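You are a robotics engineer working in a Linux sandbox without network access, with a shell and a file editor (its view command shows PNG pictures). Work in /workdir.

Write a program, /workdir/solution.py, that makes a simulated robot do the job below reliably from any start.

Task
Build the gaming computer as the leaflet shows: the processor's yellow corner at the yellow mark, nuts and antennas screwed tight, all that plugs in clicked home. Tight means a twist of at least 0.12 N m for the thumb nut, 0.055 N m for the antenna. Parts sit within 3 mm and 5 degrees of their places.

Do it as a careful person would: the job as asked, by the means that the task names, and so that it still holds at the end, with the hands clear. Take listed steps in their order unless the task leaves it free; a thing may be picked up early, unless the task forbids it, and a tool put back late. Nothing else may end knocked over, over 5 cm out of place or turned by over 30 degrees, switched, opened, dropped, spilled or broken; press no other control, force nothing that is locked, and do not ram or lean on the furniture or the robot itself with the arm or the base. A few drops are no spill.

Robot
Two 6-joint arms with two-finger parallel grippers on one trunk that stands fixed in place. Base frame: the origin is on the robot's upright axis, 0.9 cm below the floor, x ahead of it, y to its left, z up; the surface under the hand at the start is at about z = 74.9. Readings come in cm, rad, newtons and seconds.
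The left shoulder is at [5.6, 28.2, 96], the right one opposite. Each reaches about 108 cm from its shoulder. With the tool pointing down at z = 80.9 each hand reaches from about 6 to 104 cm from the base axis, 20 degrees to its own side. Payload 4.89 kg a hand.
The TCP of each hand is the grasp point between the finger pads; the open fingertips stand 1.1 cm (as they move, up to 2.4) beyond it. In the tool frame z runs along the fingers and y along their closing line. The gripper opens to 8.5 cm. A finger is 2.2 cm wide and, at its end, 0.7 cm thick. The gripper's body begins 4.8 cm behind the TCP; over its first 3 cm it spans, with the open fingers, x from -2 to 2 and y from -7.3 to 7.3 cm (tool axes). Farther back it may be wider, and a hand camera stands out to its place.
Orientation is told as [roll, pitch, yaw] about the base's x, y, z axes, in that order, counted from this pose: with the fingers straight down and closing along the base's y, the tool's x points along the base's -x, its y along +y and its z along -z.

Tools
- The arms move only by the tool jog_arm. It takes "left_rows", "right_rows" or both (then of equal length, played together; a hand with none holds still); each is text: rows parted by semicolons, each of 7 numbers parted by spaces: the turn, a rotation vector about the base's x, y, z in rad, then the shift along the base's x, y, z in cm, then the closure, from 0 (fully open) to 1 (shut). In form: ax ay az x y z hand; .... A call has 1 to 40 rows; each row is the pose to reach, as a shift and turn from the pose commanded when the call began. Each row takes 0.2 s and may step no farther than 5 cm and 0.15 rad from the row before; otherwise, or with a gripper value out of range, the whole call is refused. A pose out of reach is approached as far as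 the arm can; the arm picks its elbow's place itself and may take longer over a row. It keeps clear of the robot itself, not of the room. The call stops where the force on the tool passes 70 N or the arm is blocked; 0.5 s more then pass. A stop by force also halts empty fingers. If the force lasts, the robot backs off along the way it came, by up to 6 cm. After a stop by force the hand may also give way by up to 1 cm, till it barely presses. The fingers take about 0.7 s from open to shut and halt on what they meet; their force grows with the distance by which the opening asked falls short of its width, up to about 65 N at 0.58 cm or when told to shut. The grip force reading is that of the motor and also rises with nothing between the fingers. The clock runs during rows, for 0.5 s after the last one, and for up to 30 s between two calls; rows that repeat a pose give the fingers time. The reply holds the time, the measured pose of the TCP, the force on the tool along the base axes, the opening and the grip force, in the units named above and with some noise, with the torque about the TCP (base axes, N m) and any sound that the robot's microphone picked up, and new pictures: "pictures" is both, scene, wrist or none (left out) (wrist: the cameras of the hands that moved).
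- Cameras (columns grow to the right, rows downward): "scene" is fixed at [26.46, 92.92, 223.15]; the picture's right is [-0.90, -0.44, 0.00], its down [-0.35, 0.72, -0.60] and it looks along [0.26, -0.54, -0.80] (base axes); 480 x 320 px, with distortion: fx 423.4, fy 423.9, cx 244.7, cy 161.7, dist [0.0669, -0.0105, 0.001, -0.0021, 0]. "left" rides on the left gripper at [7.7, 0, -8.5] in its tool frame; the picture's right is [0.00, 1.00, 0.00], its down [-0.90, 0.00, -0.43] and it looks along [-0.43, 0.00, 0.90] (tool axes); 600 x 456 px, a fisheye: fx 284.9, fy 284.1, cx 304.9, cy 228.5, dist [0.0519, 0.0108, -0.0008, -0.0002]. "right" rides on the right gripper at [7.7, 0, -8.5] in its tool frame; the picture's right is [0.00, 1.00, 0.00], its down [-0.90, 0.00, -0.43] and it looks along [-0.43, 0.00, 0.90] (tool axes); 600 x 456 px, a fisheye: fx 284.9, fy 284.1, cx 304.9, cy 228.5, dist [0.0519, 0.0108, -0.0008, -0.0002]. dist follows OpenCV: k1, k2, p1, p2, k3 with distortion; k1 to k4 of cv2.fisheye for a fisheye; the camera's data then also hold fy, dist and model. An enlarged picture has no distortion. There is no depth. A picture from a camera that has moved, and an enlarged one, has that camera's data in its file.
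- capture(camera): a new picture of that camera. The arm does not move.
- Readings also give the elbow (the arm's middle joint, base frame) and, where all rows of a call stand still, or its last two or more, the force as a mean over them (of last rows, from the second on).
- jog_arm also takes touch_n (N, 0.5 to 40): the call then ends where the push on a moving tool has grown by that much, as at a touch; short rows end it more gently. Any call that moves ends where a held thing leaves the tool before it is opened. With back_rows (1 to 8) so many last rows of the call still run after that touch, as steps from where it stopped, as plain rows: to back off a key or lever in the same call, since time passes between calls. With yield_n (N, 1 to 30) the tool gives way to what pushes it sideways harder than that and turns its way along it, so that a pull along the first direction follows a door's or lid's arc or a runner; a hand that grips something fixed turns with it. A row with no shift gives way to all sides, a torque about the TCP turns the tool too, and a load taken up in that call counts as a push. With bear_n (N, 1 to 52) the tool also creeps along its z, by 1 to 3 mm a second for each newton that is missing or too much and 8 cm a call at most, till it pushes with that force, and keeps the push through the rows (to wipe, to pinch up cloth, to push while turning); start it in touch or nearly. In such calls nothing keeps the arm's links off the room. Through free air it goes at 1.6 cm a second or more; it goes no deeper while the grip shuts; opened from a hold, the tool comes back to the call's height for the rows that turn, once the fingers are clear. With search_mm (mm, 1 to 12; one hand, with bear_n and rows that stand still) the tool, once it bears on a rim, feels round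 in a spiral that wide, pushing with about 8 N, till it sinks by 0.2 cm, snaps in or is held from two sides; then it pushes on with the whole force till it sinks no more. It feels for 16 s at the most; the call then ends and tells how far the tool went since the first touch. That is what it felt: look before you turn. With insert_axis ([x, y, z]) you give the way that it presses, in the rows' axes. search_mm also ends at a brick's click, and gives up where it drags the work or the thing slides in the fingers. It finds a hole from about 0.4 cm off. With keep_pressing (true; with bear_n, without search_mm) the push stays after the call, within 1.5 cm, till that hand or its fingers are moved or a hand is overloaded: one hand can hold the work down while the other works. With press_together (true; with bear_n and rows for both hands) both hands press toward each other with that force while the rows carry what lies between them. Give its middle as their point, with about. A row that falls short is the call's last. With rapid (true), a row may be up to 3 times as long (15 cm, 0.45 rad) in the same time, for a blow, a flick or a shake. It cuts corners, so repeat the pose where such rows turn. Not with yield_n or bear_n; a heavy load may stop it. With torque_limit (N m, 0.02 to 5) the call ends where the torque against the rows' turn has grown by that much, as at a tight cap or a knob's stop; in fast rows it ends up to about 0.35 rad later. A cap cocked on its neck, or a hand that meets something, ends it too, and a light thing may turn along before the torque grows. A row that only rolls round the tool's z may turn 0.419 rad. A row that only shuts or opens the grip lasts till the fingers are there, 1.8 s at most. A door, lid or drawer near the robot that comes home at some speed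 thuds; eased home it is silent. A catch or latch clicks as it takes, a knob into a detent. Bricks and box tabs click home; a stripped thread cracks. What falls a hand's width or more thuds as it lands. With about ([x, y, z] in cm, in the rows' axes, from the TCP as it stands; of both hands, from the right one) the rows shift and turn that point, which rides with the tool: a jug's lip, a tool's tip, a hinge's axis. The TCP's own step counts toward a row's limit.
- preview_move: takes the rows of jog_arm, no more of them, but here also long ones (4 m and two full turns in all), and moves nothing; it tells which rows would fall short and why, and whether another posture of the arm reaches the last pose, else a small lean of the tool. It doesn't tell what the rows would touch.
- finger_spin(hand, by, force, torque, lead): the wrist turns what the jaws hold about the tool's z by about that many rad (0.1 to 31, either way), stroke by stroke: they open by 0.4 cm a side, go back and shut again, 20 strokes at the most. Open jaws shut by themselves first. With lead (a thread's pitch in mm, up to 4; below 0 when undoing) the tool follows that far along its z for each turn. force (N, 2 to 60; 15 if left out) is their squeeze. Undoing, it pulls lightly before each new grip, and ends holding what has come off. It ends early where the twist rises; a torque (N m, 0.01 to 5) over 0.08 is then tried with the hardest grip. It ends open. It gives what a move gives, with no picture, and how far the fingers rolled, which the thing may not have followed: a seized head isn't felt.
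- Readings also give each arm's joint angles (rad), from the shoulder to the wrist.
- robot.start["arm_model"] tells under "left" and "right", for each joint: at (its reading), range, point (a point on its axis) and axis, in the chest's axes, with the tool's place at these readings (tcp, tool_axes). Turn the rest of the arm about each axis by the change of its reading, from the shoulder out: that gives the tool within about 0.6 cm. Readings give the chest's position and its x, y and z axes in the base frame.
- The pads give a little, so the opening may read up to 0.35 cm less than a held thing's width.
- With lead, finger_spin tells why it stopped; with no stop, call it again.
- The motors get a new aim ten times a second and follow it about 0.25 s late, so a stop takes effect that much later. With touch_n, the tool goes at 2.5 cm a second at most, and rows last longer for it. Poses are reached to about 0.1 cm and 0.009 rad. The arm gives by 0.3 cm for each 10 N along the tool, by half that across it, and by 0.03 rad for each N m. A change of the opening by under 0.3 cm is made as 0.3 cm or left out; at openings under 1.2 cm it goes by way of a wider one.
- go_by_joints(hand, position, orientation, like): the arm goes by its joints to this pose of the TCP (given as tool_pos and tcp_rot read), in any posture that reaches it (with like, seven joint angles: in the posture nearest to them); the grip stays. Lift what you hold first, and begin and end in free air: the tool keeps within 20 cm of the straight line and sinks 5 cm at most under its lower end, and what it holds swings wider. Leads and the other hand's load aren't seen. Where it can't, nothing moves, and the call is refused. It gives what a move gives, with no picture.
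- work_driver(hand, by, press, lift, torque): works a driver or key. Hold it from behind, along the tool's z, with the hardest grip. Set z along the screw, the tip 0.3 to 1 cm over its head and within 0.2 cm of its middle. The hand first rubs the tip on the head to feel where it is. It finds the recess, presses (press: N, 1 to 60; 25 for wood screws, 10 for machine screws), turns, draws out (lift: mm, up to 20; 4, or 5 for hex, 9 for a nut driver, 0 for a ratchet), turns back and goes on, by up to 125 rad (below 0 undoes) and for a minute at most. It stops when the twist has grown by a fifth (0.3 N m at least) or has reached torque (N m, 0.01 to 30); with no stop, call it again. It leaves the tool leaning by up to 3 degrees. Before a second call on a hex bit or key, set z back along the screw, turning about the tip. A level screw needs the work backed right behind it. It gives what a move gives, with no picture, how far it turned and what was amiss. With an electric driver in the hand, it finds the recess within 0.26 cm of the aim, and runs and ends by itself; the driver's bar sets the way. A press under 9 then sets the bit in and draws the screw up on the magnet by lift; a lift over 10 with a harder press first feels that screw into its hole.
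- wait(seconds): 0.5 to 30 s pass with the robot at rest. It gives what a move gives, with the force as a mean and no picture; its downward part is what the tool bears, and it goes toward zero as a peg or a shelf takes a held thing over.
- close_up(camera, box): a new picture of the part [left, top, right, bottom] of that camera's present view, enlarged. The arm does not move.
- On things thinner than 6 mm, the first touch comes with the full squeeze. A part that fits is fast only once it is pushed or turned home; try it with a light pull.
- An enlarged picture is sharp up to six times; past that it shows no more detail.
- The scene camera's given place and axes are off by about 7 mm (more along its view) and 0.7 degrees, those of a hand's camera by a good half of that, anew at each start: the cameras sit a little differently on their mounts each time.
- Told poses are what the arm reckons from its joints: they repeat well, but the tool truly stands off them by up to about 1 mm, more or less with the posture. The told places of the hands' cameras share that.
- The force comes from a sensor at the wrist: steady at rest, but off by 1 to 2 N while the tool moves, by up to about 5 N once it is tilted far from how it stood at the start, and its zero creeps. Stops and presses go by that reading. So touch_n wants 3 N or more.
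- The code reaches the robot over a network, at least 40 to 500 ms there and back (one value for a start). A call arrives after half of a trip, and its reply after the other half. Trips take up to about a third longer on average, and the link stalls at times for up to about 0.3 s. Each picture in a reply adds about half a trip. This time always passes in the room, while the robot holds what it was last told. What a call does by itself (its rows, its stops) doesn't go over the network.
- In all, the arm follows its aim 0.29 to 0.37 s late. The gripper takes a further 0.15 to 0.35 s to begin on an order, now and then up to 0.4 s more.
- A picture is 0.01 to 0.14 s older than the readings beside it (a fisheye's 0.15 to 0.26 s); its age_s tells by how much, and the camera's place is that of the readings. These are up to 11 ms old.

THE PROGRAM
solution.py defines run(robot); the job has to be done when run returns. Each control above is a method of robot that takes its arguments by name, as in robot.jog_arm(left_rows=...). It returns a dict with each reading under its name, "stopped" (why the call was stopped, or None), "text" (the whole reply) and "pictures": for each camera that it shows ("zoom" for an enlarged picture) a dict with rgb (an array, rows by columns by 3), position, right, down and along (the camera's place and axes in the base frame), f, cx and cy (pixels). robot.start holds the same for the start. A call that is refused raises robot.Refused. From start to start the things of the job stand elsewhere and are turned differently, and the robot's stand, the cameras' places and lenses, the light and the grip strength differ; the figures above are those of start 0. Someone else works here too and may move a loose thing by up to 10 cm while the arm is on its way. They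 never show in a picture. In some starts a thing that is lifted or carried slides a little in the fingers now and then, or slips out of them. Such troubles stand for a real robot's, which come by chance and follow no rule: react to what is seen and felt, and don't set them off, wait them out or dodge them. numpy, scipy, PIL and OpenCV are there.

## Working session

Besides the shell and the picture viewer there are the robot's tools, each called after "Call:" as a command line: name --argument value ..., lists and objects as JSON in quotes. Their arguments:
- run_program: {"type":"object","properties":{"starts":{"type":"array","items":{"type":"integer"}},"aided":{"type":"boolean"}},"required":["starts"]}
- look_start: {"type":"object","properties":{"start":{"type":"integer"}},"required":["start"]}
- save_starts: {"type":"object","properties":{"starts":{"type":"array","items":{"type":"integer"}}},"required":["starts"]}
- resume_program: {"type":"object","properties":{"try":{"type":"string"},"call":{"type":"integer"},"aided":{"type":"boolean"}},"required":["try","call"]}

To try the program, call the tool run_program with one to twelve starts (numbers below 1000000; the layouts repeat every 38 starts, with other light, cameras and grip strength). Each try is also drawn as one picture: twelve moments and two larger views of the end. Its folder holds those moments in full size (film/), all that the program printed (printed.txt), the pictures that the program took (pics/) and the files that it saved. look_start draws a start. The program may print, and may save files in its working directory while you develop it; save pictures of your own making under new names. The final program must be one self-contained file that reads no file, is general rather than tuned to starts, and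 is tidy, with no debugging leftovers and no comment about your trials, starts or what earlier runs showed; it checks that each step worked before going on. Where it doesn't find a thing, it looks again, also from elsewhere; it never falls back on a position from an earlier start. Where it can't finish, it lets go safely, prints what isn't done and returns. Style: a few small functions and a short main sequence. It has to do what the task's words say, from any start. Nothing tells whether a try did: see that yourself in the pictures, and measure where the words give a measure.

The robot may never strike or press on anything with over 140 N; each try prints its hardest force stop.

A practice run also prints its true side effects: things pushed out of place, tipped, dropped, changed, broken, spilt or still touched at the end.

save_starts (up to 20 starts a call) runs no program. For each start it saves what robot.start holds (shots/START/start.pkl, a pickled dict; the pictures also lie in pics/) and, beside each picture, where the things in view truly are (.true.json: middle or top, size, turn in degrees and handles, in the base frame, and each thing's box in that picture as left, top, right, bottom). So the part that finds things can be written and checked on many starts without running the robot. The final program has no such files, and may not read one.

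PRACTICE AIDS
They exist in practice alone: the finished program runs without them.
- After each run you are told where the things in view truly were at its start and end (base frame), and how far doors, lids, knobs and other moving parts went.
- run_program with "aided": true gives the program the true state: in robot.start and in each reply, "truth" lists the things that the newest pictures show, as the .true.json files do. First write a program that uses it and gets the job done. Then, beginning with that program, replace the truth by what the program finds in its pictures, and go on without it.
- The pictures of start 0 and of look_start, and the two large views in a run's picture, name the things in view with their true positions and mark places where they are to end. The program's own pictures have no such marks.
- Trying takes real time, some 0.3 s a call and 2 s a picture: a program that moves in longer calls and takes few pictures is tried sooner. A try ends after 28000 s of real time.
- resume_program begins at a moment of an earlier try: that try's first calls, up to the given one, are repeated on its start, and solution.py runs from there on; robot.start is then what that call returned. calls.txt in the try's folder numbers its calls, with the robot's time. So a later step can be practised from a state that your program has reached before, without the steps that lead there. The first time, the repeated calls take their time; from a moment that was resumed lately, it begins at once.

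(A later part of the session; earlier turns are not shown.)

View /workdir/dev/m.png

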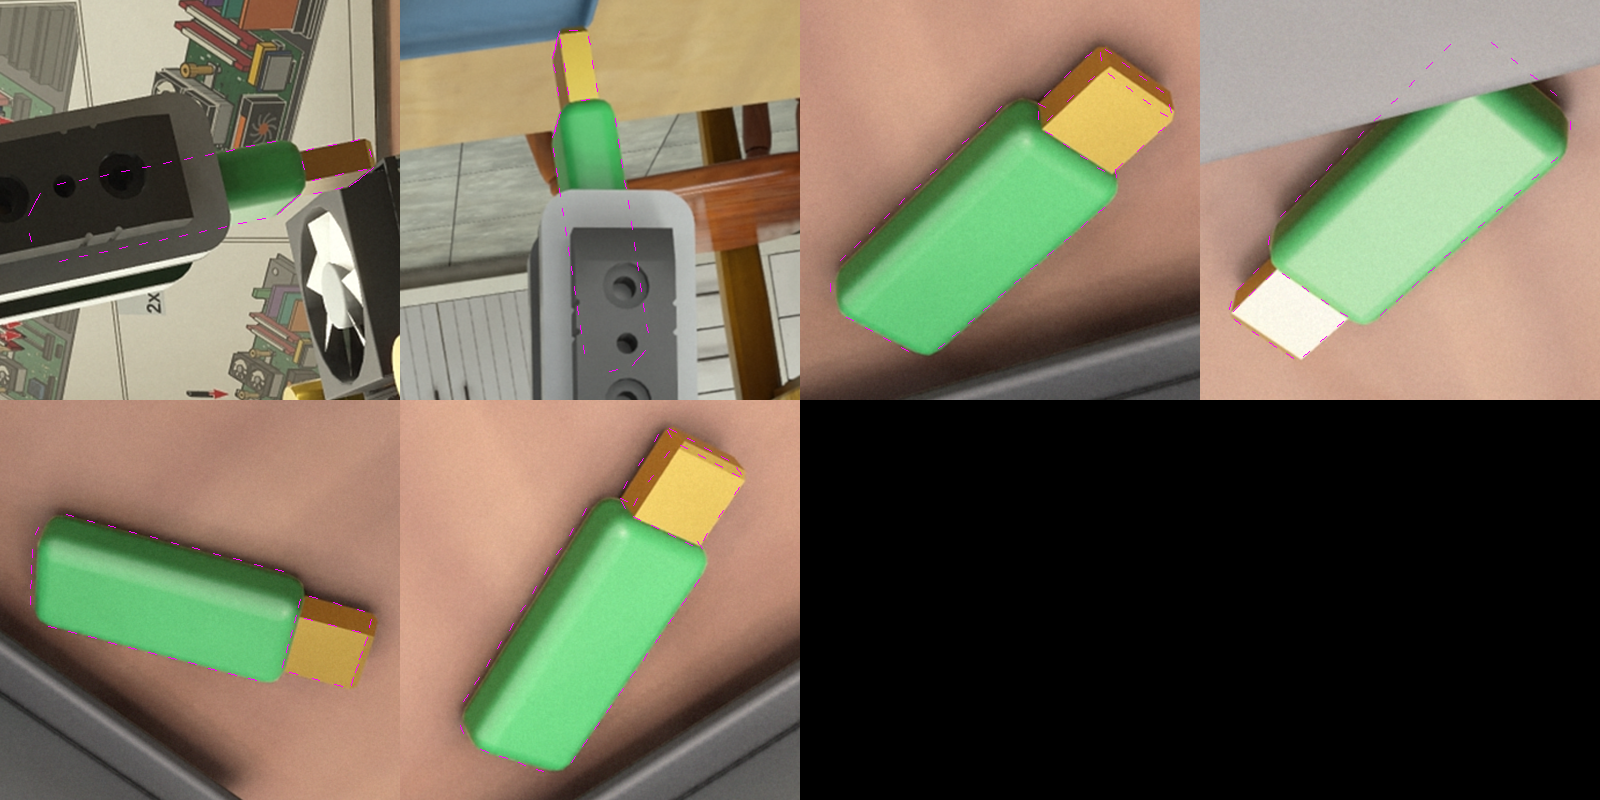

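```bash
cd /workdir && wc -l src/*.py && cat src/a_geom.py src/b_shapes.py src/c_arm.py
```

```text
  137 src/a_geom.py
  237 src/b_shapes.py
  168 src/c_arm.py
   46 src/d_world.py
   96 src/e_plan.py
  228 src/f_vision.py
  113 src/g_bench.py
  137 src/h_survey.py
  218 src/h_track.py
  202 src/i_moves.py
  264 src/j_skills.py
   58 src/k_main.py
 1904 total
"""Builds the gaming computer of the leaflet with two arms and their hand cameras.

Every thing is a model of boxes and rods. The hand cameras fit these models to their pictures, a planner picks
an arm and a grip that is free of collisions at both ends, and each part is checked once it is in its seat.
Lengths are in cm, angles in rad; poses are 4 x 4 matrices in the base frame.
"""
import functools
import itertools
from dataclasses import dataclass, replace

import cv2
import numpy as np
from scipy.optimize import least_squares
from scipy.spatial import ConvexHull
from scipy.spatial.transform import Rotation

X, Y, Z = np.eye(3)
DOWN = np.diag([-1.0, 1, -1, 1])
NOTHING = np.zeros((0, 4, 3))
RANDOM = np.random.default_rng(0)


class Trouble(Exception):
    """A step did not work. cost: how much of the patience for a part that uses up."""

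    def __init__(self, reason, cost=4):
        super().__init__(reason)
        self.cost = cost


# ---------------------------------------------------------------------------------------------------- geometry

def pose(shift=(0, 0, 0), turn=(0, 0, 0)):
    """Poses from shifts and rotation vectors."""
    shift, turn = np.broadcast_arrays(np.asarray(shift, float), np.asarray(turn, float))
    T = np.tile(np.eye(4), shift.shape[:-1] + (1, 1))
    T[..., :3, :3] = Rotation.from_rotvec(turn.reshape(-1, 3).copy()).as_matrix().reshape(shift.shape + (3,))
    T[..., :3, 3] = shift
    return T


def from_axes(x, y, z, origin=(0, 0, 0)):
    u, _, v = np.linalg.svd(np.c_[x, y, z])
    T = np.eye(4)
    T[:3, :3], T[:3, 3] = u @ v, origin
    return T


def yawed(angles):
    return pose(turn=np.multiply.outer(angles, Z))


def scaling(factor):
    return np.diag([factor, factor, factor, 1.0])


def inv(T):
    return np.linalg.inv(T)


def apply(T, points):
    return np.asarray(points, float) @ T[:3, :3].T + T[:3, 3]


def carry(T, rows):
    """Moves items that consist of a point followed by vectors, by one pose or by many."""
    moved = rows @ np.swapaxes(T[..., None, :3, :3], -1, -2)
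    moved[..., 0, :] += T[..., None, :3, 3]
    return moved


def about(point, change):
    """The motion that shifts by change[:3] and turns by change[3:] about a point."""
    return pose(point + change[..., :3], change[..., 3:6]) @ pose(-point)


def rotvec(T):
    return Rotation.from_matrix(T[..., :3, :3]).as_rotvec()


def norm(v):
    return np.sqrt(dot(v, v))


def dot(a, b):
    return np.einsum("...i,...i", a, b)


def unit(v):
    return v / (norm(v)[..., None] + 1e-12)


def gap(A, B):
    """How far apart two poses are: the distance and the angle."""
    return norm(A[..., :3, 3] - B[..., :3, 3]), norm(rotvec(inv(A) @ B))


def corners(solids):
    signs = np.array([(1, *s) for s in itertools.product((-1, 1), repeat=3)])
    return (signs @ solids).reshape(solids.shape[:-3] + (-1, 3))


def clearance(movers, obstacles, enough=1.5):
    """For each set of boxes in movers, its distance from the obstacle boxes (a box: its middle and half axes)."""
    result = np.full(len(movers), float(enough))
    axes, halves = unit(obstacles[:, 1:]), norm(obstacles[:, 1:])
    for first in range(0, len(movers), 200):
        chunk = movers[first:first + 200]
        local = np.tensordot(chunk[:, :, 0], axes, (2, 2)) - dot(obstacles[:, :1], axes)
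        rough = norm(np.maximum(abs(local) - halves, 0)) - norm(norm(chunk[:, :, 1:]))[..., None]
        i, j, n = np.nonzero(rough < enough)
        spans, apart = np.concatenate([chunk[i, j, 1:], obstacles[n, 1:]], 1), chunk[i, j, :1] - obstacles[n, :1]
        near = separation(unit(spans), spans, apart) < enough
        i, spans, apart = i[near], spans[near], apart[near]
        crossed = np.cross(spans[:, :3, None], spans[:, None, 3:]).reshape(-1, 9, 3) + 1e-6 * X
        np.minimum.at(result, first + i, separation(unit(np.concatenate([spans, crossed], 1)), spans, apart))
    return result


def separation(directions, spans, apart):
    return (abs(dot(directions, apart)) - abs(directions @ np.swapaxes(spans, 1, 2)).sum(2)).max(1)


def hidden(points, eye, solids):
    """Which points lie behind one of the boxes, seen from the eye."""
    if not len(points):
        return np.zeros(0, bool)
    sight, offset = unit(points.mean(0) - eye), solids[:, 0] - eye
    solids = solids[norm(np.cross(offset, sight)) < norm(norm(solids[:, 1:])) + norm(np.ptp(points, axis=0))]
    halves = norm(solids[:, 1:])
    axes = unit(solids[:, 1:]) / np.maximum(halves - 0.02, 0.01)[..., None]
    start = np.tensordot(points, axes, (1, 2)) - dot(solids[:, :1], axes)
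    way = dot(eye - solids[:, :1], axes) - start + 1e-9
    enter, leave = ((-np.sign(way) - start) / way).max(2), ((np.sign(way) - start) / way).min(2)
    return ((enter < leave) & (leave > 0) & (leave < 1) & (enter < 0.9)).any(1)


# ------------------------------------------------------------------------------------------------------ shapes

COLOURS = {"black": (52, 51, 50), "grey": (115, 114, 114), "white": (222, 222, 220), "board": (80, 160, 110),
           "green": (55, 195, 95), "teal": (15, 115, 90), "tray": (90, 120, 165), "blue": (25, 60, 155),
           "purple": (85, 35, 135), "red": (165, 45, 35), "orange": (205, 105, 35), "yellow": (215, 190, 55),
           "gold": (165, 135, 35)}


@dataclass
class Shape:
    """Edge samples (point, direction, two face normals) with their radii, skin samples (point, normal times area)
    with their colours, boxes that hold the thing and boxes that lie within it."""
    edges: np.ndarray
    radii: np.ndarray
    skin: np.ndarray
    colours: np.ndarray
    solids: np.ndarray
    cores: np.ndarray

    def moved(self, T):
        return Shape(carry(T, self.edges), self.radii, carry(T, self.skin), self.colours, carry(T, self.solids),
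                     carry(T, self.cores))


def joined(*shapes):
    return Shape(*(np.concatenate(arrays) for arrays in zip(*(vars(shape).values() for shape in shapes))))


def box(x0, x1, y0, y1, z0, z1):
    low, high = np.array([x0, y0, z0]), np.array([x1, y1, z1])
    return np.vstack([(low + high) / 2, np.diag(abs(high - low) / 2)])


def spread(start, end, step):
    count = max(1, int(norm(end - start) / step))
    return start + np.outer((np.arange(count) + 0.5) / count, end - start)


def prism(outline, z0, z1, colour, core=1.0, radius=0.0):
    """An upright convex prism; with no height, a mark that is printed on a face."""
    low = np.c_[outline, np.full(len(outline), z0)]
    rise, middle, size = (z1 - z0) * Z, low.mean(0), np.ptp(low, axis=0)
    normals = unit(np.cross(np.roll(low, -1, 0) - low, Z))
    step = np.clip(size[:2].min() / 8, 0.6, 1.5)
    edges, skin = [], []
    for p, q, normal, before in zip(low, np.roll(low, -1, 0), normals, np.roll(normals, 1, 0)):
        lines = [(p + rise, q + rise, Z, normal), (p, q, -Z, normal), (p, p + rise, normal, before)]
        for start, end, a, b in lines if z1 > z0 else [(p, q, Z, Z)]:
            run = unit(end - start)
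            edges += [(point, run, a, b) for point in spread(start + radius * run, end - radius * run, 0.3)]
        wall = [point for foot in spread(p, q, step) for point in spread(foot, foot + rise, step)]
        skin += [(point, normal * norm(q - p) * (z1 - z0) / len(wall)) for point in wall if z1 > z0]
    half = size * core / 2
    lid = [point for row in spread(middle - half * X, middle + half * X, step)
           for point in spread(row - half * Y, row + half * Y, step)]
    area = size[0] * size[1] * core / len(lid)
    skin += [(point + rise, Z * area) for point in lid] + [(point, -Z * area) for point in lid if z1 > z0]
    solids, cores = (np.array([np.vstack([middle + rise / 2, np.diag(size * share + rise) / 2])])[:int(z1 > z0)]
                     for share in (1, core))
    skin = np.array(skin)[:len(skin) if colour else 0]
    return Shape(np.array(edges), np.full(len(edges), radius), skin, np.full(len(skin), colour, "U8"), solids, cores)


def block(x, y, width, depth, z0, z1, colour=None, radius=0.0):
    outline = [x, y] + np.array([(-1, -1), (1, -1), (1, 1), (-1, 1)]) * [width / 2, depth / 2]
    return prism(outline, z0, z1, colour, radius=radius)


def rod(x, y, diameter, z0, z1, colour=None):
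    angles = np.linspace(0, 2 * np.pi, 12 if diameter < 1 else 24, endpoint=False)
    return prism([x, y] + diameter / 2 * np.c_[np.cos(angles), np.sin(angles)], z0, z1, colour, core=0.7)


def socket(x, y, width, depth, z0, z1, colour, wall=0.34):
    """A rim with a chamfered mouth, for a plug of the given width and depth."""
    return joined(block(x, y, width + 2 * wall, depth + 2 * wall, z0, z1, colour),
                  block(x, y, width + 0.3, depth + 0.3, z1, z1))


def hull(*sides):
    """A box for the jaws to take that has no edges of its own."""
    return Shape(NOTHING, np.zeros(0), NOTHING[:, :2], np.zeros(0, "U8"), box(*sides)[None], NOTHING)


def corner_mark(x, y, z):
    return prism(np.array([(x, y), (x + 0.7, y), (x, y + 0.7)]), z, z, "yellow", core=0.4)


def tray(*fittings):
    rims = [block(*side, 0, 1.0) for s in (-1, 1) for side in ((12.35 * s, 0, 0.5, 25), (0, 13.35 * s, 23, 0.5))]
    return joined(block(0, 0, 24.4, 26.4, 0, 0.4, "tray"), *rims, *fittings)


POWER_BUTTON = hull(13.2, 14.9, 6.7, 8.4, 3.5, 4.3)
FRAME = joined(
    block(0, 0, 32.9, 20.9, 0.8, 1.2, "grey"), block(-5.32, 0, 21.85, 19.6, 1.84, 2, "board"),
    block(-15, 3.2, 1.59, 12.46, 2, 3.6, "white"), block(11.6, 6.2, 8.36, 6.95, 1.2, 3.58, "grey"),
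    block(11.6, -4.8, 8.39, 10, 1.2, 1.8, "grey"), socket(9.8, 6.2, 1.2, 0.45, 3.58, 4.43, "black"),
    socket(-7.8, 3.6, 4, 4, 2, 2.53, "white"), socket(-8.5, -5, 3.4, 3.4, 2, 2.27, "grey", 0.21),
    POWER_BUTTON,
    socket(2.2, -5.8, 5, 0.8, 2, 3, "black"), socket(2.6, -8.7, 2.2, 0.16, 2, 2.8, "black"),
    socket(-8.3, -8.2, 8.4, 0.16, 2, 2.8, "black"), corner_mark(-10.7, 0.7, 2.01),
    *(socket(11.6, y, 7, 0.7, 1.8, 3.61, "black") for y in (-8.2, -4.8, -1.4)),
    *(block(x, 2.6, 0.84, 14, 2, 2.55, "white") for x in (0.8, 3.6)),
    *(rod(x, 3.6, *size, "white") for x in (-12.8, -2.8) for size in ((0.79, 2, 3.02), (0.42, 3.02, 4.55))),
    *(rod(-15, y, 0.43, 3.6, 4.6, "gold") for y in (-2, 8.5)))
LEFT_TRAY = tray(block(-7, -8.8, 2.4, 2.4, 0.4, 1.2, "grey"))
RIGHT_TRAY = tray(
    block(6.5, -10, 6.36, 2.11, 0.4, 1.51, "grey"), block(6.5, -6.2, 3.55, 1.49, 0.4, 1.32, "grey"),
    block(-0.5, -9, 2.54, 1.8, 0.4, 1.35, "grey"), block(-2, 10.4, 12.6, 4.3, 0.4, 1.33, "grey"),
    *(block(x, -4, 1.49, 14.6, 0.4, 1.1, "grey") for x in (-9.2, -5.2)),
    *(block(6, y, 8.35, 2.04, 0.4, 2.33, "grey") for y in (-2.2, 1.4, 5)))
LEAFLET = joined(block(0, 15.3, 42, 29.7, -0.3, 0, "white").moved(pose(turn=np.pi / 3 * X)), hull(-21, 21, 2, 31, 0, 3))
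STANDING = from_axes(X, Z, -Y)


@dataclass
class Kind:
    """A sort of part, upright with the origin under its middle.

    grips: which of its boxes the jaws take to mount it, along which axis, how deep from its top, and at what cost.
    mouth: how high over home it meets its seat. rests: how high it may stay once it has gone in by a light push.
    turns: in how many ways it fits. torque: the twist that counts as tight.
    mistaken: the axis of a half turn after which it looks much the same but doesn't fit.
    sure: the least score in the pictures that nothing else on the table gets."""
    shape: Shape
    grips: tuple
    mouth: float
    rests: float
    turns: int = 1
    clicks: bool = True
    torque: float = 0
    mistaken: tuple = (0, 0, 0)
    sure: float = 0.62


PROCESSOR_MARK = corner_mark(-1.95, -1.95, 0.18)
PROCESSOR = Kind(
    joined(block(0, 0, 3.6, 2.92, 0.17, 0.5, "white", 0.06), block(0, 0, 4, 4, 0, 0.17, "board"), PROCESSOR_MARK),
    ((0, 1, 0.3, 0),), 0.3, 0.25, clicks=False, sure=0.88)
COOLER = Kind(
    joined(block(0, 0, 5.5, 10.96, 0.6, 3.2, "grey"), block(0, 0, 4, 4, 0, 0.6, "orange"),
           block(0, 0, 11.53, 1.55, 0.3, 0.6, "white"), *(rod(x, 0, 0.6, 0.6, 0.6) for x in (-5, 5)),
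           *(block(0, y, 4, 0.125, 3.2, 3.2) for y in 0.3305 * (np.arange(1, 33) - 16.5)),
           *(block(x, 0, 0.22, 10.96, 3.2, 3.45, "black") for x in (-2.64, 2.64)),
           *(block(0, y, 5.5, d, 3.2, 3.45, "black") for y, d in ((-5.37, 0.22), (0, 0.5), (5.37, 0.22)))),
    ((0, 0, 1.5, 0),), 1.6, 0.3, turns=2, clicks=False)
NUT = Kind(
    joined(rod(0, 0, 1.84, 3, 4.4, "gold"), rod(0, 0, 1.1, 0, 3, "gold"), rod(0, 0, 0.47, 4.4, 4.4)),
    ((0, 0, 1.2, 0),), 1.2, 0.6, turns=24, clicks=False, torque=0.12)
FAN = Kind(
    joined(block(0, 0, 5, 5, 0, 1.5, "black"), rod(0, 0, 4.7, 1.5, 1.5, "white"), rod(0, 0, 1.7, 1.47, 1.47),
           joined(rod(0, 0, 4.7, 0, 0, "white"), block(0, 0, 4.6, 0.3, 0, 0)).moved(DOWN)),
    ((0, 0, 0.9, 0), (0, 1, 0.9, 0)), 0.3, 0.2, turns=4, mistaken=(1, 0, 0), sure=0.88)
HEAT_SINK = Kind(
    joined(hull(-1.7, 1.7, -1.7, 1.7, 0, 1.5), block(0, 0, 3.4, 3.4, 0, 0.23, "blue"),
           *(block(0, 0.41 * n, 3.4, 0.12, 0.23, 1.5, "blue") for n in range(-4, 5))),
    ((0, 0, 1.0, 0), (0, 1, 1.0, 1)), 0.4, 0.3, turns=2)
MEMORY = Kind(
    joined(block(0, 0, 0.66, 13.33, 0.66, 3.62, "red", 0.13), block(0, 0, 0.74, 10.05, 3.12, 3.9, "white", 0.05),
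           block(0, -2.81, 0.13, 7.71, 0, 0.66, "yellow"), block(0, 4.01, 0.13, 5.31, 0, 0.66, "yellow")),
    ((0, 0, 1.3, 0),), 0.54, 0.35, mistaken=(0, 0, 1))
SOUND_CARD = Kind(
    joined(block(0, 0, 5.4, 0.16, 0.83, 4.96, "blue"), block(0, 0, 4.6, 1.04, 0.83, 4.55, "white"),
           block(0, 0, 2.2, 0.16, 0, 0.83, "yellow")),
    ((1, 1, 1.6, 0), (0, 0, 2.2, 1)), 0.79, 0.55, turns=2)
POWER_MODULE = Kind(
    joined(block(0, 0, 5.3, 1.4, 1.08, 3.4, "yellow", 0.13), block(0, 0, 5, 0.8, 0, 1.08, "yellow")),
    ((0, 0, 1.9, 0), (0, 1, 1.9, 0.5)), 0.99, 0.6, turns=2)
GRAPHICS_CARD = Kind(
    joined(hull(-7.5, 7.5, -1.9, 0.42, 0.85, 6.8), hull(-4.2, 4.2, -1.9, 0.42, 0, 6.8),
           block(0, 0, 15, 0.17, 0.85, 6.8, "board"), block(0, -0.99, 14.5, 1.82, 0.9, 6.55, "black", 0.18),
           block(0, 0.25, 14.5, 0.34, 0.9, 6.56, "white"), block(0, -1.02, 10, 1.2, 6.55, 6.69),
           block(-3.69, 0, 1.02, 0.16, 0, 0.85, "yellow"), block(0.66, 0, 7.08, 0.16, 0, 0.85, "yellow"),
           *(rod(x, 3.78, size, 1.9, 1.9, colour).moved(STANDING)
             for x in (-3.6, 3.6) for size, colour in ((5.04, "grey"), (1.63, "orange")))),
    ((0, 1, 2.4, 0),), 0.79, 0.5)
FLASH_KEY = Kind(
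    joined(block(0, 0, 1.8, 0.87, 1.08, 4.95, "green", 0.25), block(0, 0, 1.2, 0.45, 0, 1.08, "yellow")),
    ((0, 0, 2.2, 0), (0, 1, 2.2, 0.5)), 0.87, 0.62, turns=2)
ANTENNA = Kind(
    joined(rod(0, 0, 1.27, 1.13, 8.25, "black"), rod(0, 0, 1.3, 0, 1.13, "gold"), hull(-0.3, 0.3, -0.3, 0.3, 8, 8.7)),
    ((0, 0, 2.2, 0),), 1.0, 0.6, turns=24, clicks=False, torque=0.055, sure=0.8)


def drive(colour):
    return Kind(block(0, 0, 7, 0.7, 0, 10, colour, 0.1), ((0, 0, 2.6, 0), (0, 1, 2.6, 1)), 1.82, 1.4, turns=2)


# The leaflet's steps in order: name, kind, tray, place in that tray, seat in the frame or, for a fan, on the cooler.
STEPS = (
    ("processor", PROCESSOR, "left", (-7, -8.8, 1.2), (-7.8, 3.6, 2.3)),
    ("cooler", COOLER, "left", (4.5, -4.5, 0.4), (-7.8, 3.6, 2.8)),
    ("first thumb nut", NUT, "left", (-4.5, -3, 0.4), (-12.8, 3.6, 3.4)),
    ("second thumb nut", NUT, "left", (-9, -3, 0.4), (-2.8, 3.6, 3.4)),
    ("first fan", FAN, "left", (8, 8, 0.4), (0, 2.75, 3.15)),
    ("second fan", FAN, "left", (1.2, 8, 0.4), (0, -2.75, 3.15)),
    ("heat sink", HEAT_SINK, "left", (-6.8, 3.5, 0.4), (-8.5, -5, 2.25)),
    ("first memory stick", MEMORY, "right", (-9.2, -4, 0.45), (0.8, 2.6, 2)),
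    ("second memory stick", MEMORY, "right", (-5.2, -4, 0.45), (3.6, 2.6, 2)),
    ("power module", POWER_MODULE, "right", (6.5, -10, 0.45), (2.2, -5.8, 2)),
    ("sound card", SOUND_CARD, "right", (6.5, -6.2, 0.45), (2.6, -8.7, 2)),
    ("graphics card", GRAPHICS_CARD, "right", (-2, 10.4, 0.45), (-8.3, -8.2, 2)),
    ("purple drive", drive("purple"), "right", (6, -2.2, 0.4), (11.6, -1.4, 1.8)),
    ("orange drive", drive("orange"), "right", (6, 1.4, 0.4), (11.6, -8.2, 1.8)),
    ("teal drive", drive("teal"), "right", (6, 5, 0.4), (11.6, -4.8, 1.8)),
    ("flash key", FLASH_KEY, "right", (-0.5, -9, 0.45), (9.8, 6.2, 3.6)),
    ("first antenna", ANTENNA, "left", (-4.5, 10, 0.4), (-15, 8.5, 3.6)),
    ("second antenna", ANTENNA, "left", (-9, 10, 0.4), (-15, -2, 3.6)))


def fingertip(opening):
    """How far the fingertips stand beyond the TCP."""
    return np.sqrt(5.7 ** 2 - (opening / 2 - 0.6) ** 2) - 3.27


def open_pads():
    """The two pads of the open hand as its camera sees them, in tool axes."""
    angles, tip = np.linspace(0, np.pi / 2, 5), fingertip(8.5)
    corner = [0.61, tip - 0.49] + 0.49 * np.c_[np.cos(angles), np.sin(angles)]
    outline = np.vstack([(-1.1, tip - 3.73), (1.1, tip - 3.73), corner, corner[::-1] * [-1, 1]])
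    pad = joined(prism(outline, 4.26, 4.41, None, 0.9), prism(outline, 4.41, 4.92, None, 0.9)).moved(STANDING)
    return joined(pad, pad.moved(pose(turn=np.pi * Z)))


def gripper(opening):
    """The boxes of a hand in its tool axes: four for the pads, two for their backs, and then the rest."""
    y, tip = opening / 2, fingertip(opening)
    finger = [(0.7, y, y + 0.75, tip - 3.8, tip), (1.1, y, y + 0.75, tip - 3.8, tip - 0.4),
              (0.75, y + 0.7, y + 1.35, tip - 3.9, tip - 0.65),
              (1.45, y + 0.3, 0.85 * y + 3.8, tip - 5.6, tip - 3.8), (2, y + 0.3, 0.5 * y + 5.3, tip - 7.5, tip - 5.6)]
    body = [(-2, 2, -3.8, 3.8, -8, -4.9), (-2, 2, -7.3, 7.3, -10.8, tip - 7.5), (-5.5, 3.3, -3.8, 3.8, -11.6, -7.9),
            (6.2, 9.8, -1.6, 1.6, -12, -8.1), (3, 7, -1.6, 1.6, -13.5, -10), (-3.9, 3.9, -3.9, 3.9, -30, -10.3)]
    return np.array([box(-x, x, side * y0, side * y1, z0, z1) for x, y0, y1, z0, z1 in finger for side in (-1, 1)]
                    + [box(*sides) for sides in body])


# -------------------------------------------------------------------------------------------------------- arms

UPPER_ARM, FOREARM, SIDE_STEP, WRIST, HAND = 42.5, 39.2, 13.4, 10.0, 24.2
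STRETCH, WIDEST, SLACK, DRIFT = UPPER_ARM + FOREARM - 0.6, 8.5, 0.7, 0.007


def camera_pose(picture):
    return from_axes(picture["right"], picture["down"], picture["along"], picture["position"])


def in_reach(postures):
    """These postures, drawn in as far as the arm's length asks."""
    postures = np.array(postures)
    postures[..., 1] = np.clip(postures[..., 1], 22, np.sqrt(STRETCH ** 2 - postures[..., 2] ** 2))
    return postures


class Arm:
    """One arm. Its posture is told by six numbers: the azimuth of the arm's plane, the wrist's radius and height
    in that plane, and the wrist's pitch, swing and roll."""

    def __init__(self, robot, side):
        self.robot, self.side, self.sign = robot, side, 1 if side == "left" else -1
        self.base = np.array([6, 42 * self.sign, 96.0])
        self.load = self.hold = self.grip = None
        self.clicks = self.push = 0
        self.read(robot.start)
        self.aim, self.opening = self.tool, WIDEST
        self.mount, self.lens = inv(self.tool) @ camera_pose(robot.start["pictures"][side]), np.eye(4)

    def read(self, reply):
        turn = Rotation.from_euler("xyz", reply[self.side + "_tcp_rot"]).as_rotvec()
        self.tool = pose(reply[self.side + "_tool_pos"], turn) @ DOWN
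        self.width, self.squeeze = reply[self.side + "_gripper_width"], reply[self.side + "_finger_force"]
        self.force, self.torque = np.array([reply[self.side + "_force"], reply[self.side + "_wrist_torque"]])
        self.clicks += "snap" in str(reply.get("heard"))
        if self.load:
            self.load.pose = self.tool @ self.hold
            if not self.holds(self.grip):
                self.load.holder = self.load = None
                self.aim = self.tool
                raise Trouble("it slipped out of the fingers")
        return reply

    def holds(self, grip):
        return self.squeeze > 5 and max(grip.width - 0.6, 0.3) < self.width < grip.width + 0.4

    def twist(self, point):
        """The torque on the tool about the upright through a point."""
        return (self.torque + np.cross(self.tool[:3, 3] - point, self.force) / 100)[2]

    def posture(self, tool):
        wrist = tool[..., :3, 3] - HAND * tool[..., :3, 2] - self.base
        radius = np.sqrt(np.maximum(dot(wrist[..., :2], wrist[..., :2]) - SIDE_STEP ** 2, 1))
        azimuth = np.arctan2(wrist[..., 1], wrist[..., 0]) + self.sign * np.arctan2(SIDE_STEP, radius)
        local = pose(turn=-azimuth[..., None] * Z) @ tool @ DOWN
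        dip, swing, roll = Rotation.from_matrix(local[..., :3, :3]).as_euler("YXZ").T
        return np.stack([azimuth, radius - WRIST * np.cos(dip), wrist[..., 2] + WRIST * np.sin(dip), -dip, swing, roll], -1)

    def wrist_pose(self, posture, pitch):
        azimuth, radius, height = posture.T[:3, ..., None]
        place = radius * X - self.sign * SIDE_STEP * Y + height * Z
        return pose(self.base, azimuth * Z) @ pose(place, -pitch[..., None] * Y)

    def tool_at(self, posture):
        swing, roll = posture.T[4:, ..., None]
        wrist = self.wrist_pose(posture, posture[..., 3])
        return wrist @ pose(WRIST * X, swing * X) @ pose(-HAND * Z, roll * Z) @ DOWN

    def above(self, tool, height):
        return self.tool_at(in_reach(self.posture(pose(height * Z) @ tool)))

    def links(self, posture):
        """The poses of the upper arm, at the shoulder, and of the forearm, at the wrist."""
        span = np.clip(norm(posture[..., 1:3]), 5, STRETCH)
        slope = np.arctan2(posture[..., 2], posture[..., 1])
        up, down = (np.arccos((a ** 2 + span ** 2 - b ** 2) / (2 * a * span))
                    for a, b in ((UPPER_ARM, FOREARM), (FOREARM, UPPER_ARM)))
        return self.wrist_pose(posture * [1, 0, 0, 0, 0, 0], slope + up), self.wrist_pose(posture, slope - down)

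    def spare(self, tool):
        """How much reach is left at these poses; below zero where a joint would be beyond its range or the
        camera would meet the forearm."""
        posture = self.posture(tool)
        _, radius, height, pitch, swing, roll = posture.T
        camera = (inv(self.links(posture)[1]) @ tool @ self.mount)[..., :3, 3] - self.sign * SIDE_STEP * Y
        allowed = (abs(roll) < 2.97) & (abs(swing) < 1.15) & (pitch > -1) & (pitch < 1.8) & (radius > 20)
        allowed &= norm(camera - np.minimum(camera, 0) * X) > 11
        return np.where(allowed, STRETCH - np.hypot(radius, height), -9)

    def solids(self, tools, hand=None):
        """The boxes of the hand and the arm at each of these poses."""
        posture, s = self.posture(tools), self.sign
        wrist = np.array([box(-5.8, 7, -4, 4, -4, 4), box(-4, 4, 4 * s, 18.5 * s, -4, 4)])
        forearm = np.array([box(-FOREARM, 6, 8.5 * s, 18 * s, -4.4, 4.4), box(-4.4, 4.4, 6 * s, 20 * s, -6, 6)])
        upper_arm = np.array([box(0, 37, -5.5, 5.5, -5.5, 5.5), box(36, UPPER_ARM + 6, -8 * s, 18 * s, -6, 6)])
        return np.concatenate([carry(tools, gripper(self.width) if hand is None else hand),
                               carry(self.wrist_pose(posture, posture[:, 3]), wrist),
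                               *map(carry, self.links(posture), (upper_arm, forearm))], 1)

    @property
    def body(self):
        return self.solids(self.tool[None])[0]

    @property
    def pads(self):
        return self.tool @ pose((fingertip(self.width) - 1) * Z)

    def jog(self, tools, **options):
        """Plays these poses as rows, in as many calls as it takes or until a call is stopped; returns why, if so."""
        for first in range(0, len(tools), 40):
            chunk = np.array(tools[first:first + 40])
            rows = np.c_[rotvec(chunk @ inv(self.aim)), chunk[:, :3, 3] - self.aim[:3, 3],
                         np.full(len(chunk), 1 - self.opening / WIDEST)]
            text = ";".join(" ".join(f"{number:.5f}" for number in row) for row in rows)
            reply = self.read(self.robot.jog_arm(**{self.side + "_rows": text}, **options))
            distance, angle = gap(self.tool, chunk[-1])
            if reply["stopped"] or distance > 0.8 or angle > 0.06:
                self.aim = self.tool
                return reply["stopped"] or "it fell short"
            self.aim = chunk[-1]
        return None

    def line(self, goal, step=2.0, rest=1, **options):
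        """Moves the tool straight to a pose."""
        distance, angle = gap(self.aim, goal)
        count = int(max(distance / step, angle / 0.1)) + 1
        change = np.r_[goal[:3, 3] - self.aim[:3, 3], rotvec(goal @ inv(self.aim))]
        shares = np.minimum(np.arange(1, count + rest + 1) / count, 1)
        return self.jog(about(self.aim[:3, 3], np.outer(shares, change)) @ self.aim, **options)

    def shift(self, by, **options):
        return self.line(pose(by) @ self.aim, **options)

    def jaws(self, opening):
        self.opening = float(np.clip(opening, 0, WIDEST))
        return self.jog([self.aim] * 2)

    def press(self, force, circling=0):
        """Bears down with a force, standing still or in circles of so many cm that help a part off a rim.
        A push bends the arm outward, so the tool is drawn in to match."""
        draw = DRIFT * (force - self.push) * yawed(self.posture(self.aim)[0])[:3, 0]
        phase = np.linspace(0, 8 * np.pi, 36 if circling else 6)[:, None]
        circle = np.c_[np.cos(phase) * X + np.sin(phase) * Y, np.sin(1.5 * phase) * Z / 16]
        change = circling * np.sin(phase / 8) * circle - np.minimum(phase / 12, 1) * np.r_[draw, 0 * Z]
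        self.jog(about(self.aim[:3, 3], change) @ self.aim, bear_n=force, insert_axis=[0, 0, -1])
        self.aim, self.push = self.tool, force

    def ease_off(self):
        """Ends a press, which has led the commanded pose far beyond the true one."""
        self.press(1.5)

    def let_go(self, holder):
        self.load.holder, self.load = holder, None
        self.jaws(self.width + SLACK)

    def path(self, postures):
        """The tool's poses along straight lines between postures, at most one row apart."""
        tools = []
        for start, end in zip(postures, postures[1:]):
            probe = self.tool_at(np.linspace(start, end, 13))
            distance, angle = gap(probe[:-1], probe[1:])
            count = int(12 * max(distance.max() / 4.4, angle.max() / 0.135)) + 1
            shares = np.r_[np.arange(count) + 0.5, count] / count
            tools += list(self.tool_at(start + np.outer(shares, end - start)))
        return np.array(tools)
```

```bash
cd /workdir && cat src/d_world.py src/e_plan.py
```

```text
# ------------------------------------------------------------------------------------------------------ things

class Thing:
    def __init__(self, name, shape, scale, place):
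        self.name, self.shape, self.scale, self.pose = name, shape.moved(scaling(scale)), scale, place
        self.size = np.ptp(corners(self.shape.solids), axis=0)
        self.middle = corners(self.shape.solids).min(0) + self.size / 2
        self.lost = False

    @property
    def centre(self):
        return apply(self.pose, self.middle)

    @property
    def solids(self):
        return carry(self.pose, self.shape.solids)


class Part(Thing):
    """A thing to be mounted. holder: the tray, arm or frame that has it now. base: what its seat is on."""

    def __init__(self, name, kind, holder, nest, base, seat):
        super().__init__(name, kind.shape, holder.scale, holder.pose @ pose(np.multiply(nest, holder.scale)))
        self.kind, self.holder, self.base, self.seat = kind, holder, base, pose(np.multiply(seat, holder.scale))
        self.turns = yawed(np.arange(kind.turns) * 2 * np.pi / kind.turns)
        self.flip = about(self.middle, np.r_[0, 0, 0, kind.mistaken] * np.pi)
        hue, light = hue_plane([COLOURS[name] for name in kind.shape.colours])
        self.tint = np.average(np.c_[hue, light / 3], 0, norm(kind.shape.skin[:, 1]))
        self.lost, self.strayed, self.fast, self.tries = kind is GRAPHICS_CARD, False, False, 0

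    @property
    def home(self):
        return self.base.pose @ self.seat

    @property
    def offset(self):
        """How far it is from its seat: sideways, upward and in angle."""
        local = inv(self.home) @ self.pose
        angle = np.arccos(min(local[2, 2], 1)) if self.kind.torque else gap(local, self.turns)[1].min()
        return norm(local[:2, 3]), local[2, 3], angle

    @property
    def seated(self):
        return np.all(np.less(self.offset, (0.27, self.kind.rests + 0.15, 0.05 if self.size[2] < 2 else 0.09)))


# ------------------------------------------------------------------------------------------------------- grips

TILTS = np.radians(np.arange(-67.5, 68, 7.5))


@dataclass
class Grips:
    """Ways to hold a part: the tool's pose in the part's axes, the width between the jaws, how deep they take it,
    what the grip costs, and whether the part can be mounted so."""
    tool: np.ndarray
    width: np.ndarray
    bite: np.ndarray
    cost: np.ndarray
    mounts: np.ndarray

    def __getitem__(self, which):
        return Grips(*(values[which] for values in vars(self).values()))

    def __len__(self):
        return len(self.cost)

    def some(self, count):
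        """A mixed choice that favours the cheap ones."""
        return self[np.argsort(self.cost + 8 * RANDOM.random(len(self)))[:count]]

    def hands(self):
        """The boxes of the pads once they are shut, and of the hand as it comes with the jaws a little open."""
        made = {w: np.concatenate([gripper(w + 0.2)[:4], gripper(w + SLACK)]) for w in set(self.width)}
        return np.array([made[w] for w in self.width])


def side_grips(solid, axis, out, bite, extra, mounts):
    """Grips that close along an axis of a box and come in over one of its sides."""
    half, closing = norm(solid[1:]), np.eye(3)[axis]
    sideways, width = np.cross(closing, out), 2 * half[axis]
    room = max(half @ abs(sideways) - 1.2, 0)
    count = int(room / 1.4 + 0.3)
    for offset, tilt, sign in itertools.product(np.arange(-count, count + 1) * room / max(count, 1), TILTS, (1, -1)):
        along = np.sin(tilt) * sideways - np.cos(tilt) * out
        height = half @ abs(out) - bite + 0.5 + 0.6 * (np.cos(tilt) + abs(np.sin(tilt)))
        origin = solid[0] + offset * sideways + height * out + (1.1 - fingertip(width)) * along
        cost = (3 * tilt ** 2 + 1.2 * abs(tilt) / max(bite, 0.3) + 0.25 * offset ** 2) * (1 if mounts else 0.15)
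        tool = from_axes(np.cross(sign * closing, along), sign * closing, along, origin)
        yield tool, width, bite, cost + extra, mounts and abs(tilt) < 1.1


@functools.lru_cache(None)
def grips_of(part):
    mounting = {(index, axis): (bite * part.scale, cost) for index, axis, bite, cost in part.kind.grips}
    rows, boxes = [], enumerate(part.shape.solids[:2])
    for (index, solid), axis, out in itertools.product(boxes, range(3), (X, Y, Z, -X, -Y, -Z)):
        size = 2 * norm(solid[1:])
        if out[2] > 0 and (index, axis) in mounting:
            rows += side_grips(solid, axis, out, *mounting[index, axis], True)
        elif out[axis] == 0 and 0.4 < size[axis] < WIDEST - SLACK:
            for bite in {np.clip(size @ abs(out) - 0.25, 0.35, most) for most in (1.0, 2.0)}:
                rows += side_grips(solid, axis, out, bite, 1 / bite + 0.5 / np.delete(size, axis).min(), False)
    grips = Grips(*map(np.array, zip(*rows)))
    return grips[clearance(carry(grips.tool, grips.hands()), part.shape.cores, 0.1) > -0.02]


@functools.lru_cache(None)
def pokes():
    """The shut fingertips with their lowest point at the origin, turned and tilted in every way."""
    rows = [(turn @ tool, *rest) for tool, *rest in side_grips(box(0, 0, 0, 0, 1, 1), 0, Z, 1, 0, True)
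            for turn in yawed(np.arange(12) * np.pi / 12)]
    return Grips(*map(np.array, zip(*rows)))


def from_above(tools):
    return (tools[..., 2, 2] < -0.3) & (abs(tools[..., 2, 1]) < 0.5)


def grip_costs(arm, grips, places, obstacles):
    """What each grip costs with the part at each of these places; infinite where it can't be."""
    hands, costs = grips.hands(), np.full((len(places), len(grips)), np.inf)
    tools = places[:, None] @ grips.tool
    place, grip = np.nonzero(from_above(tools))
    if len(grip):
        tools = tools[place, grip]
        spare = np.minimum(arm.spare(tools), arm.spare(pose(3 * Z) @ tools))
        place, grip, tools, spare = (values[spare > 0] for values in (place, grip, tools, spare))
    if len(grip):
        solids = arm.solids(tools, hands[grip])
        room = np.minimum(clearance(solids[:, :10], obstacles, 0.6), clearance(solids[:, 10:], obstacles, 0.9) - 0.2)
        roll = np.maximum(abs(arm.posture(tools)[:, 5]) - 1.5, 0)
        cost = grips.cost[grip] + 0.15 * np.maximum(3 - spare, 0) ** 2 + 6 * (0.6 - room) ** 3 + 0.1 * roll ** 2
        costs[place, grip] = np.where(room > 0.08, cost, np.inf)
    return costs


def cheapest(grips, costs):
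    """The grips that can be at one of the places, each at its lowest cost."""
    return replace(grips, cost=costs.min(0))[np.isfinite(costs.min(0))]
```

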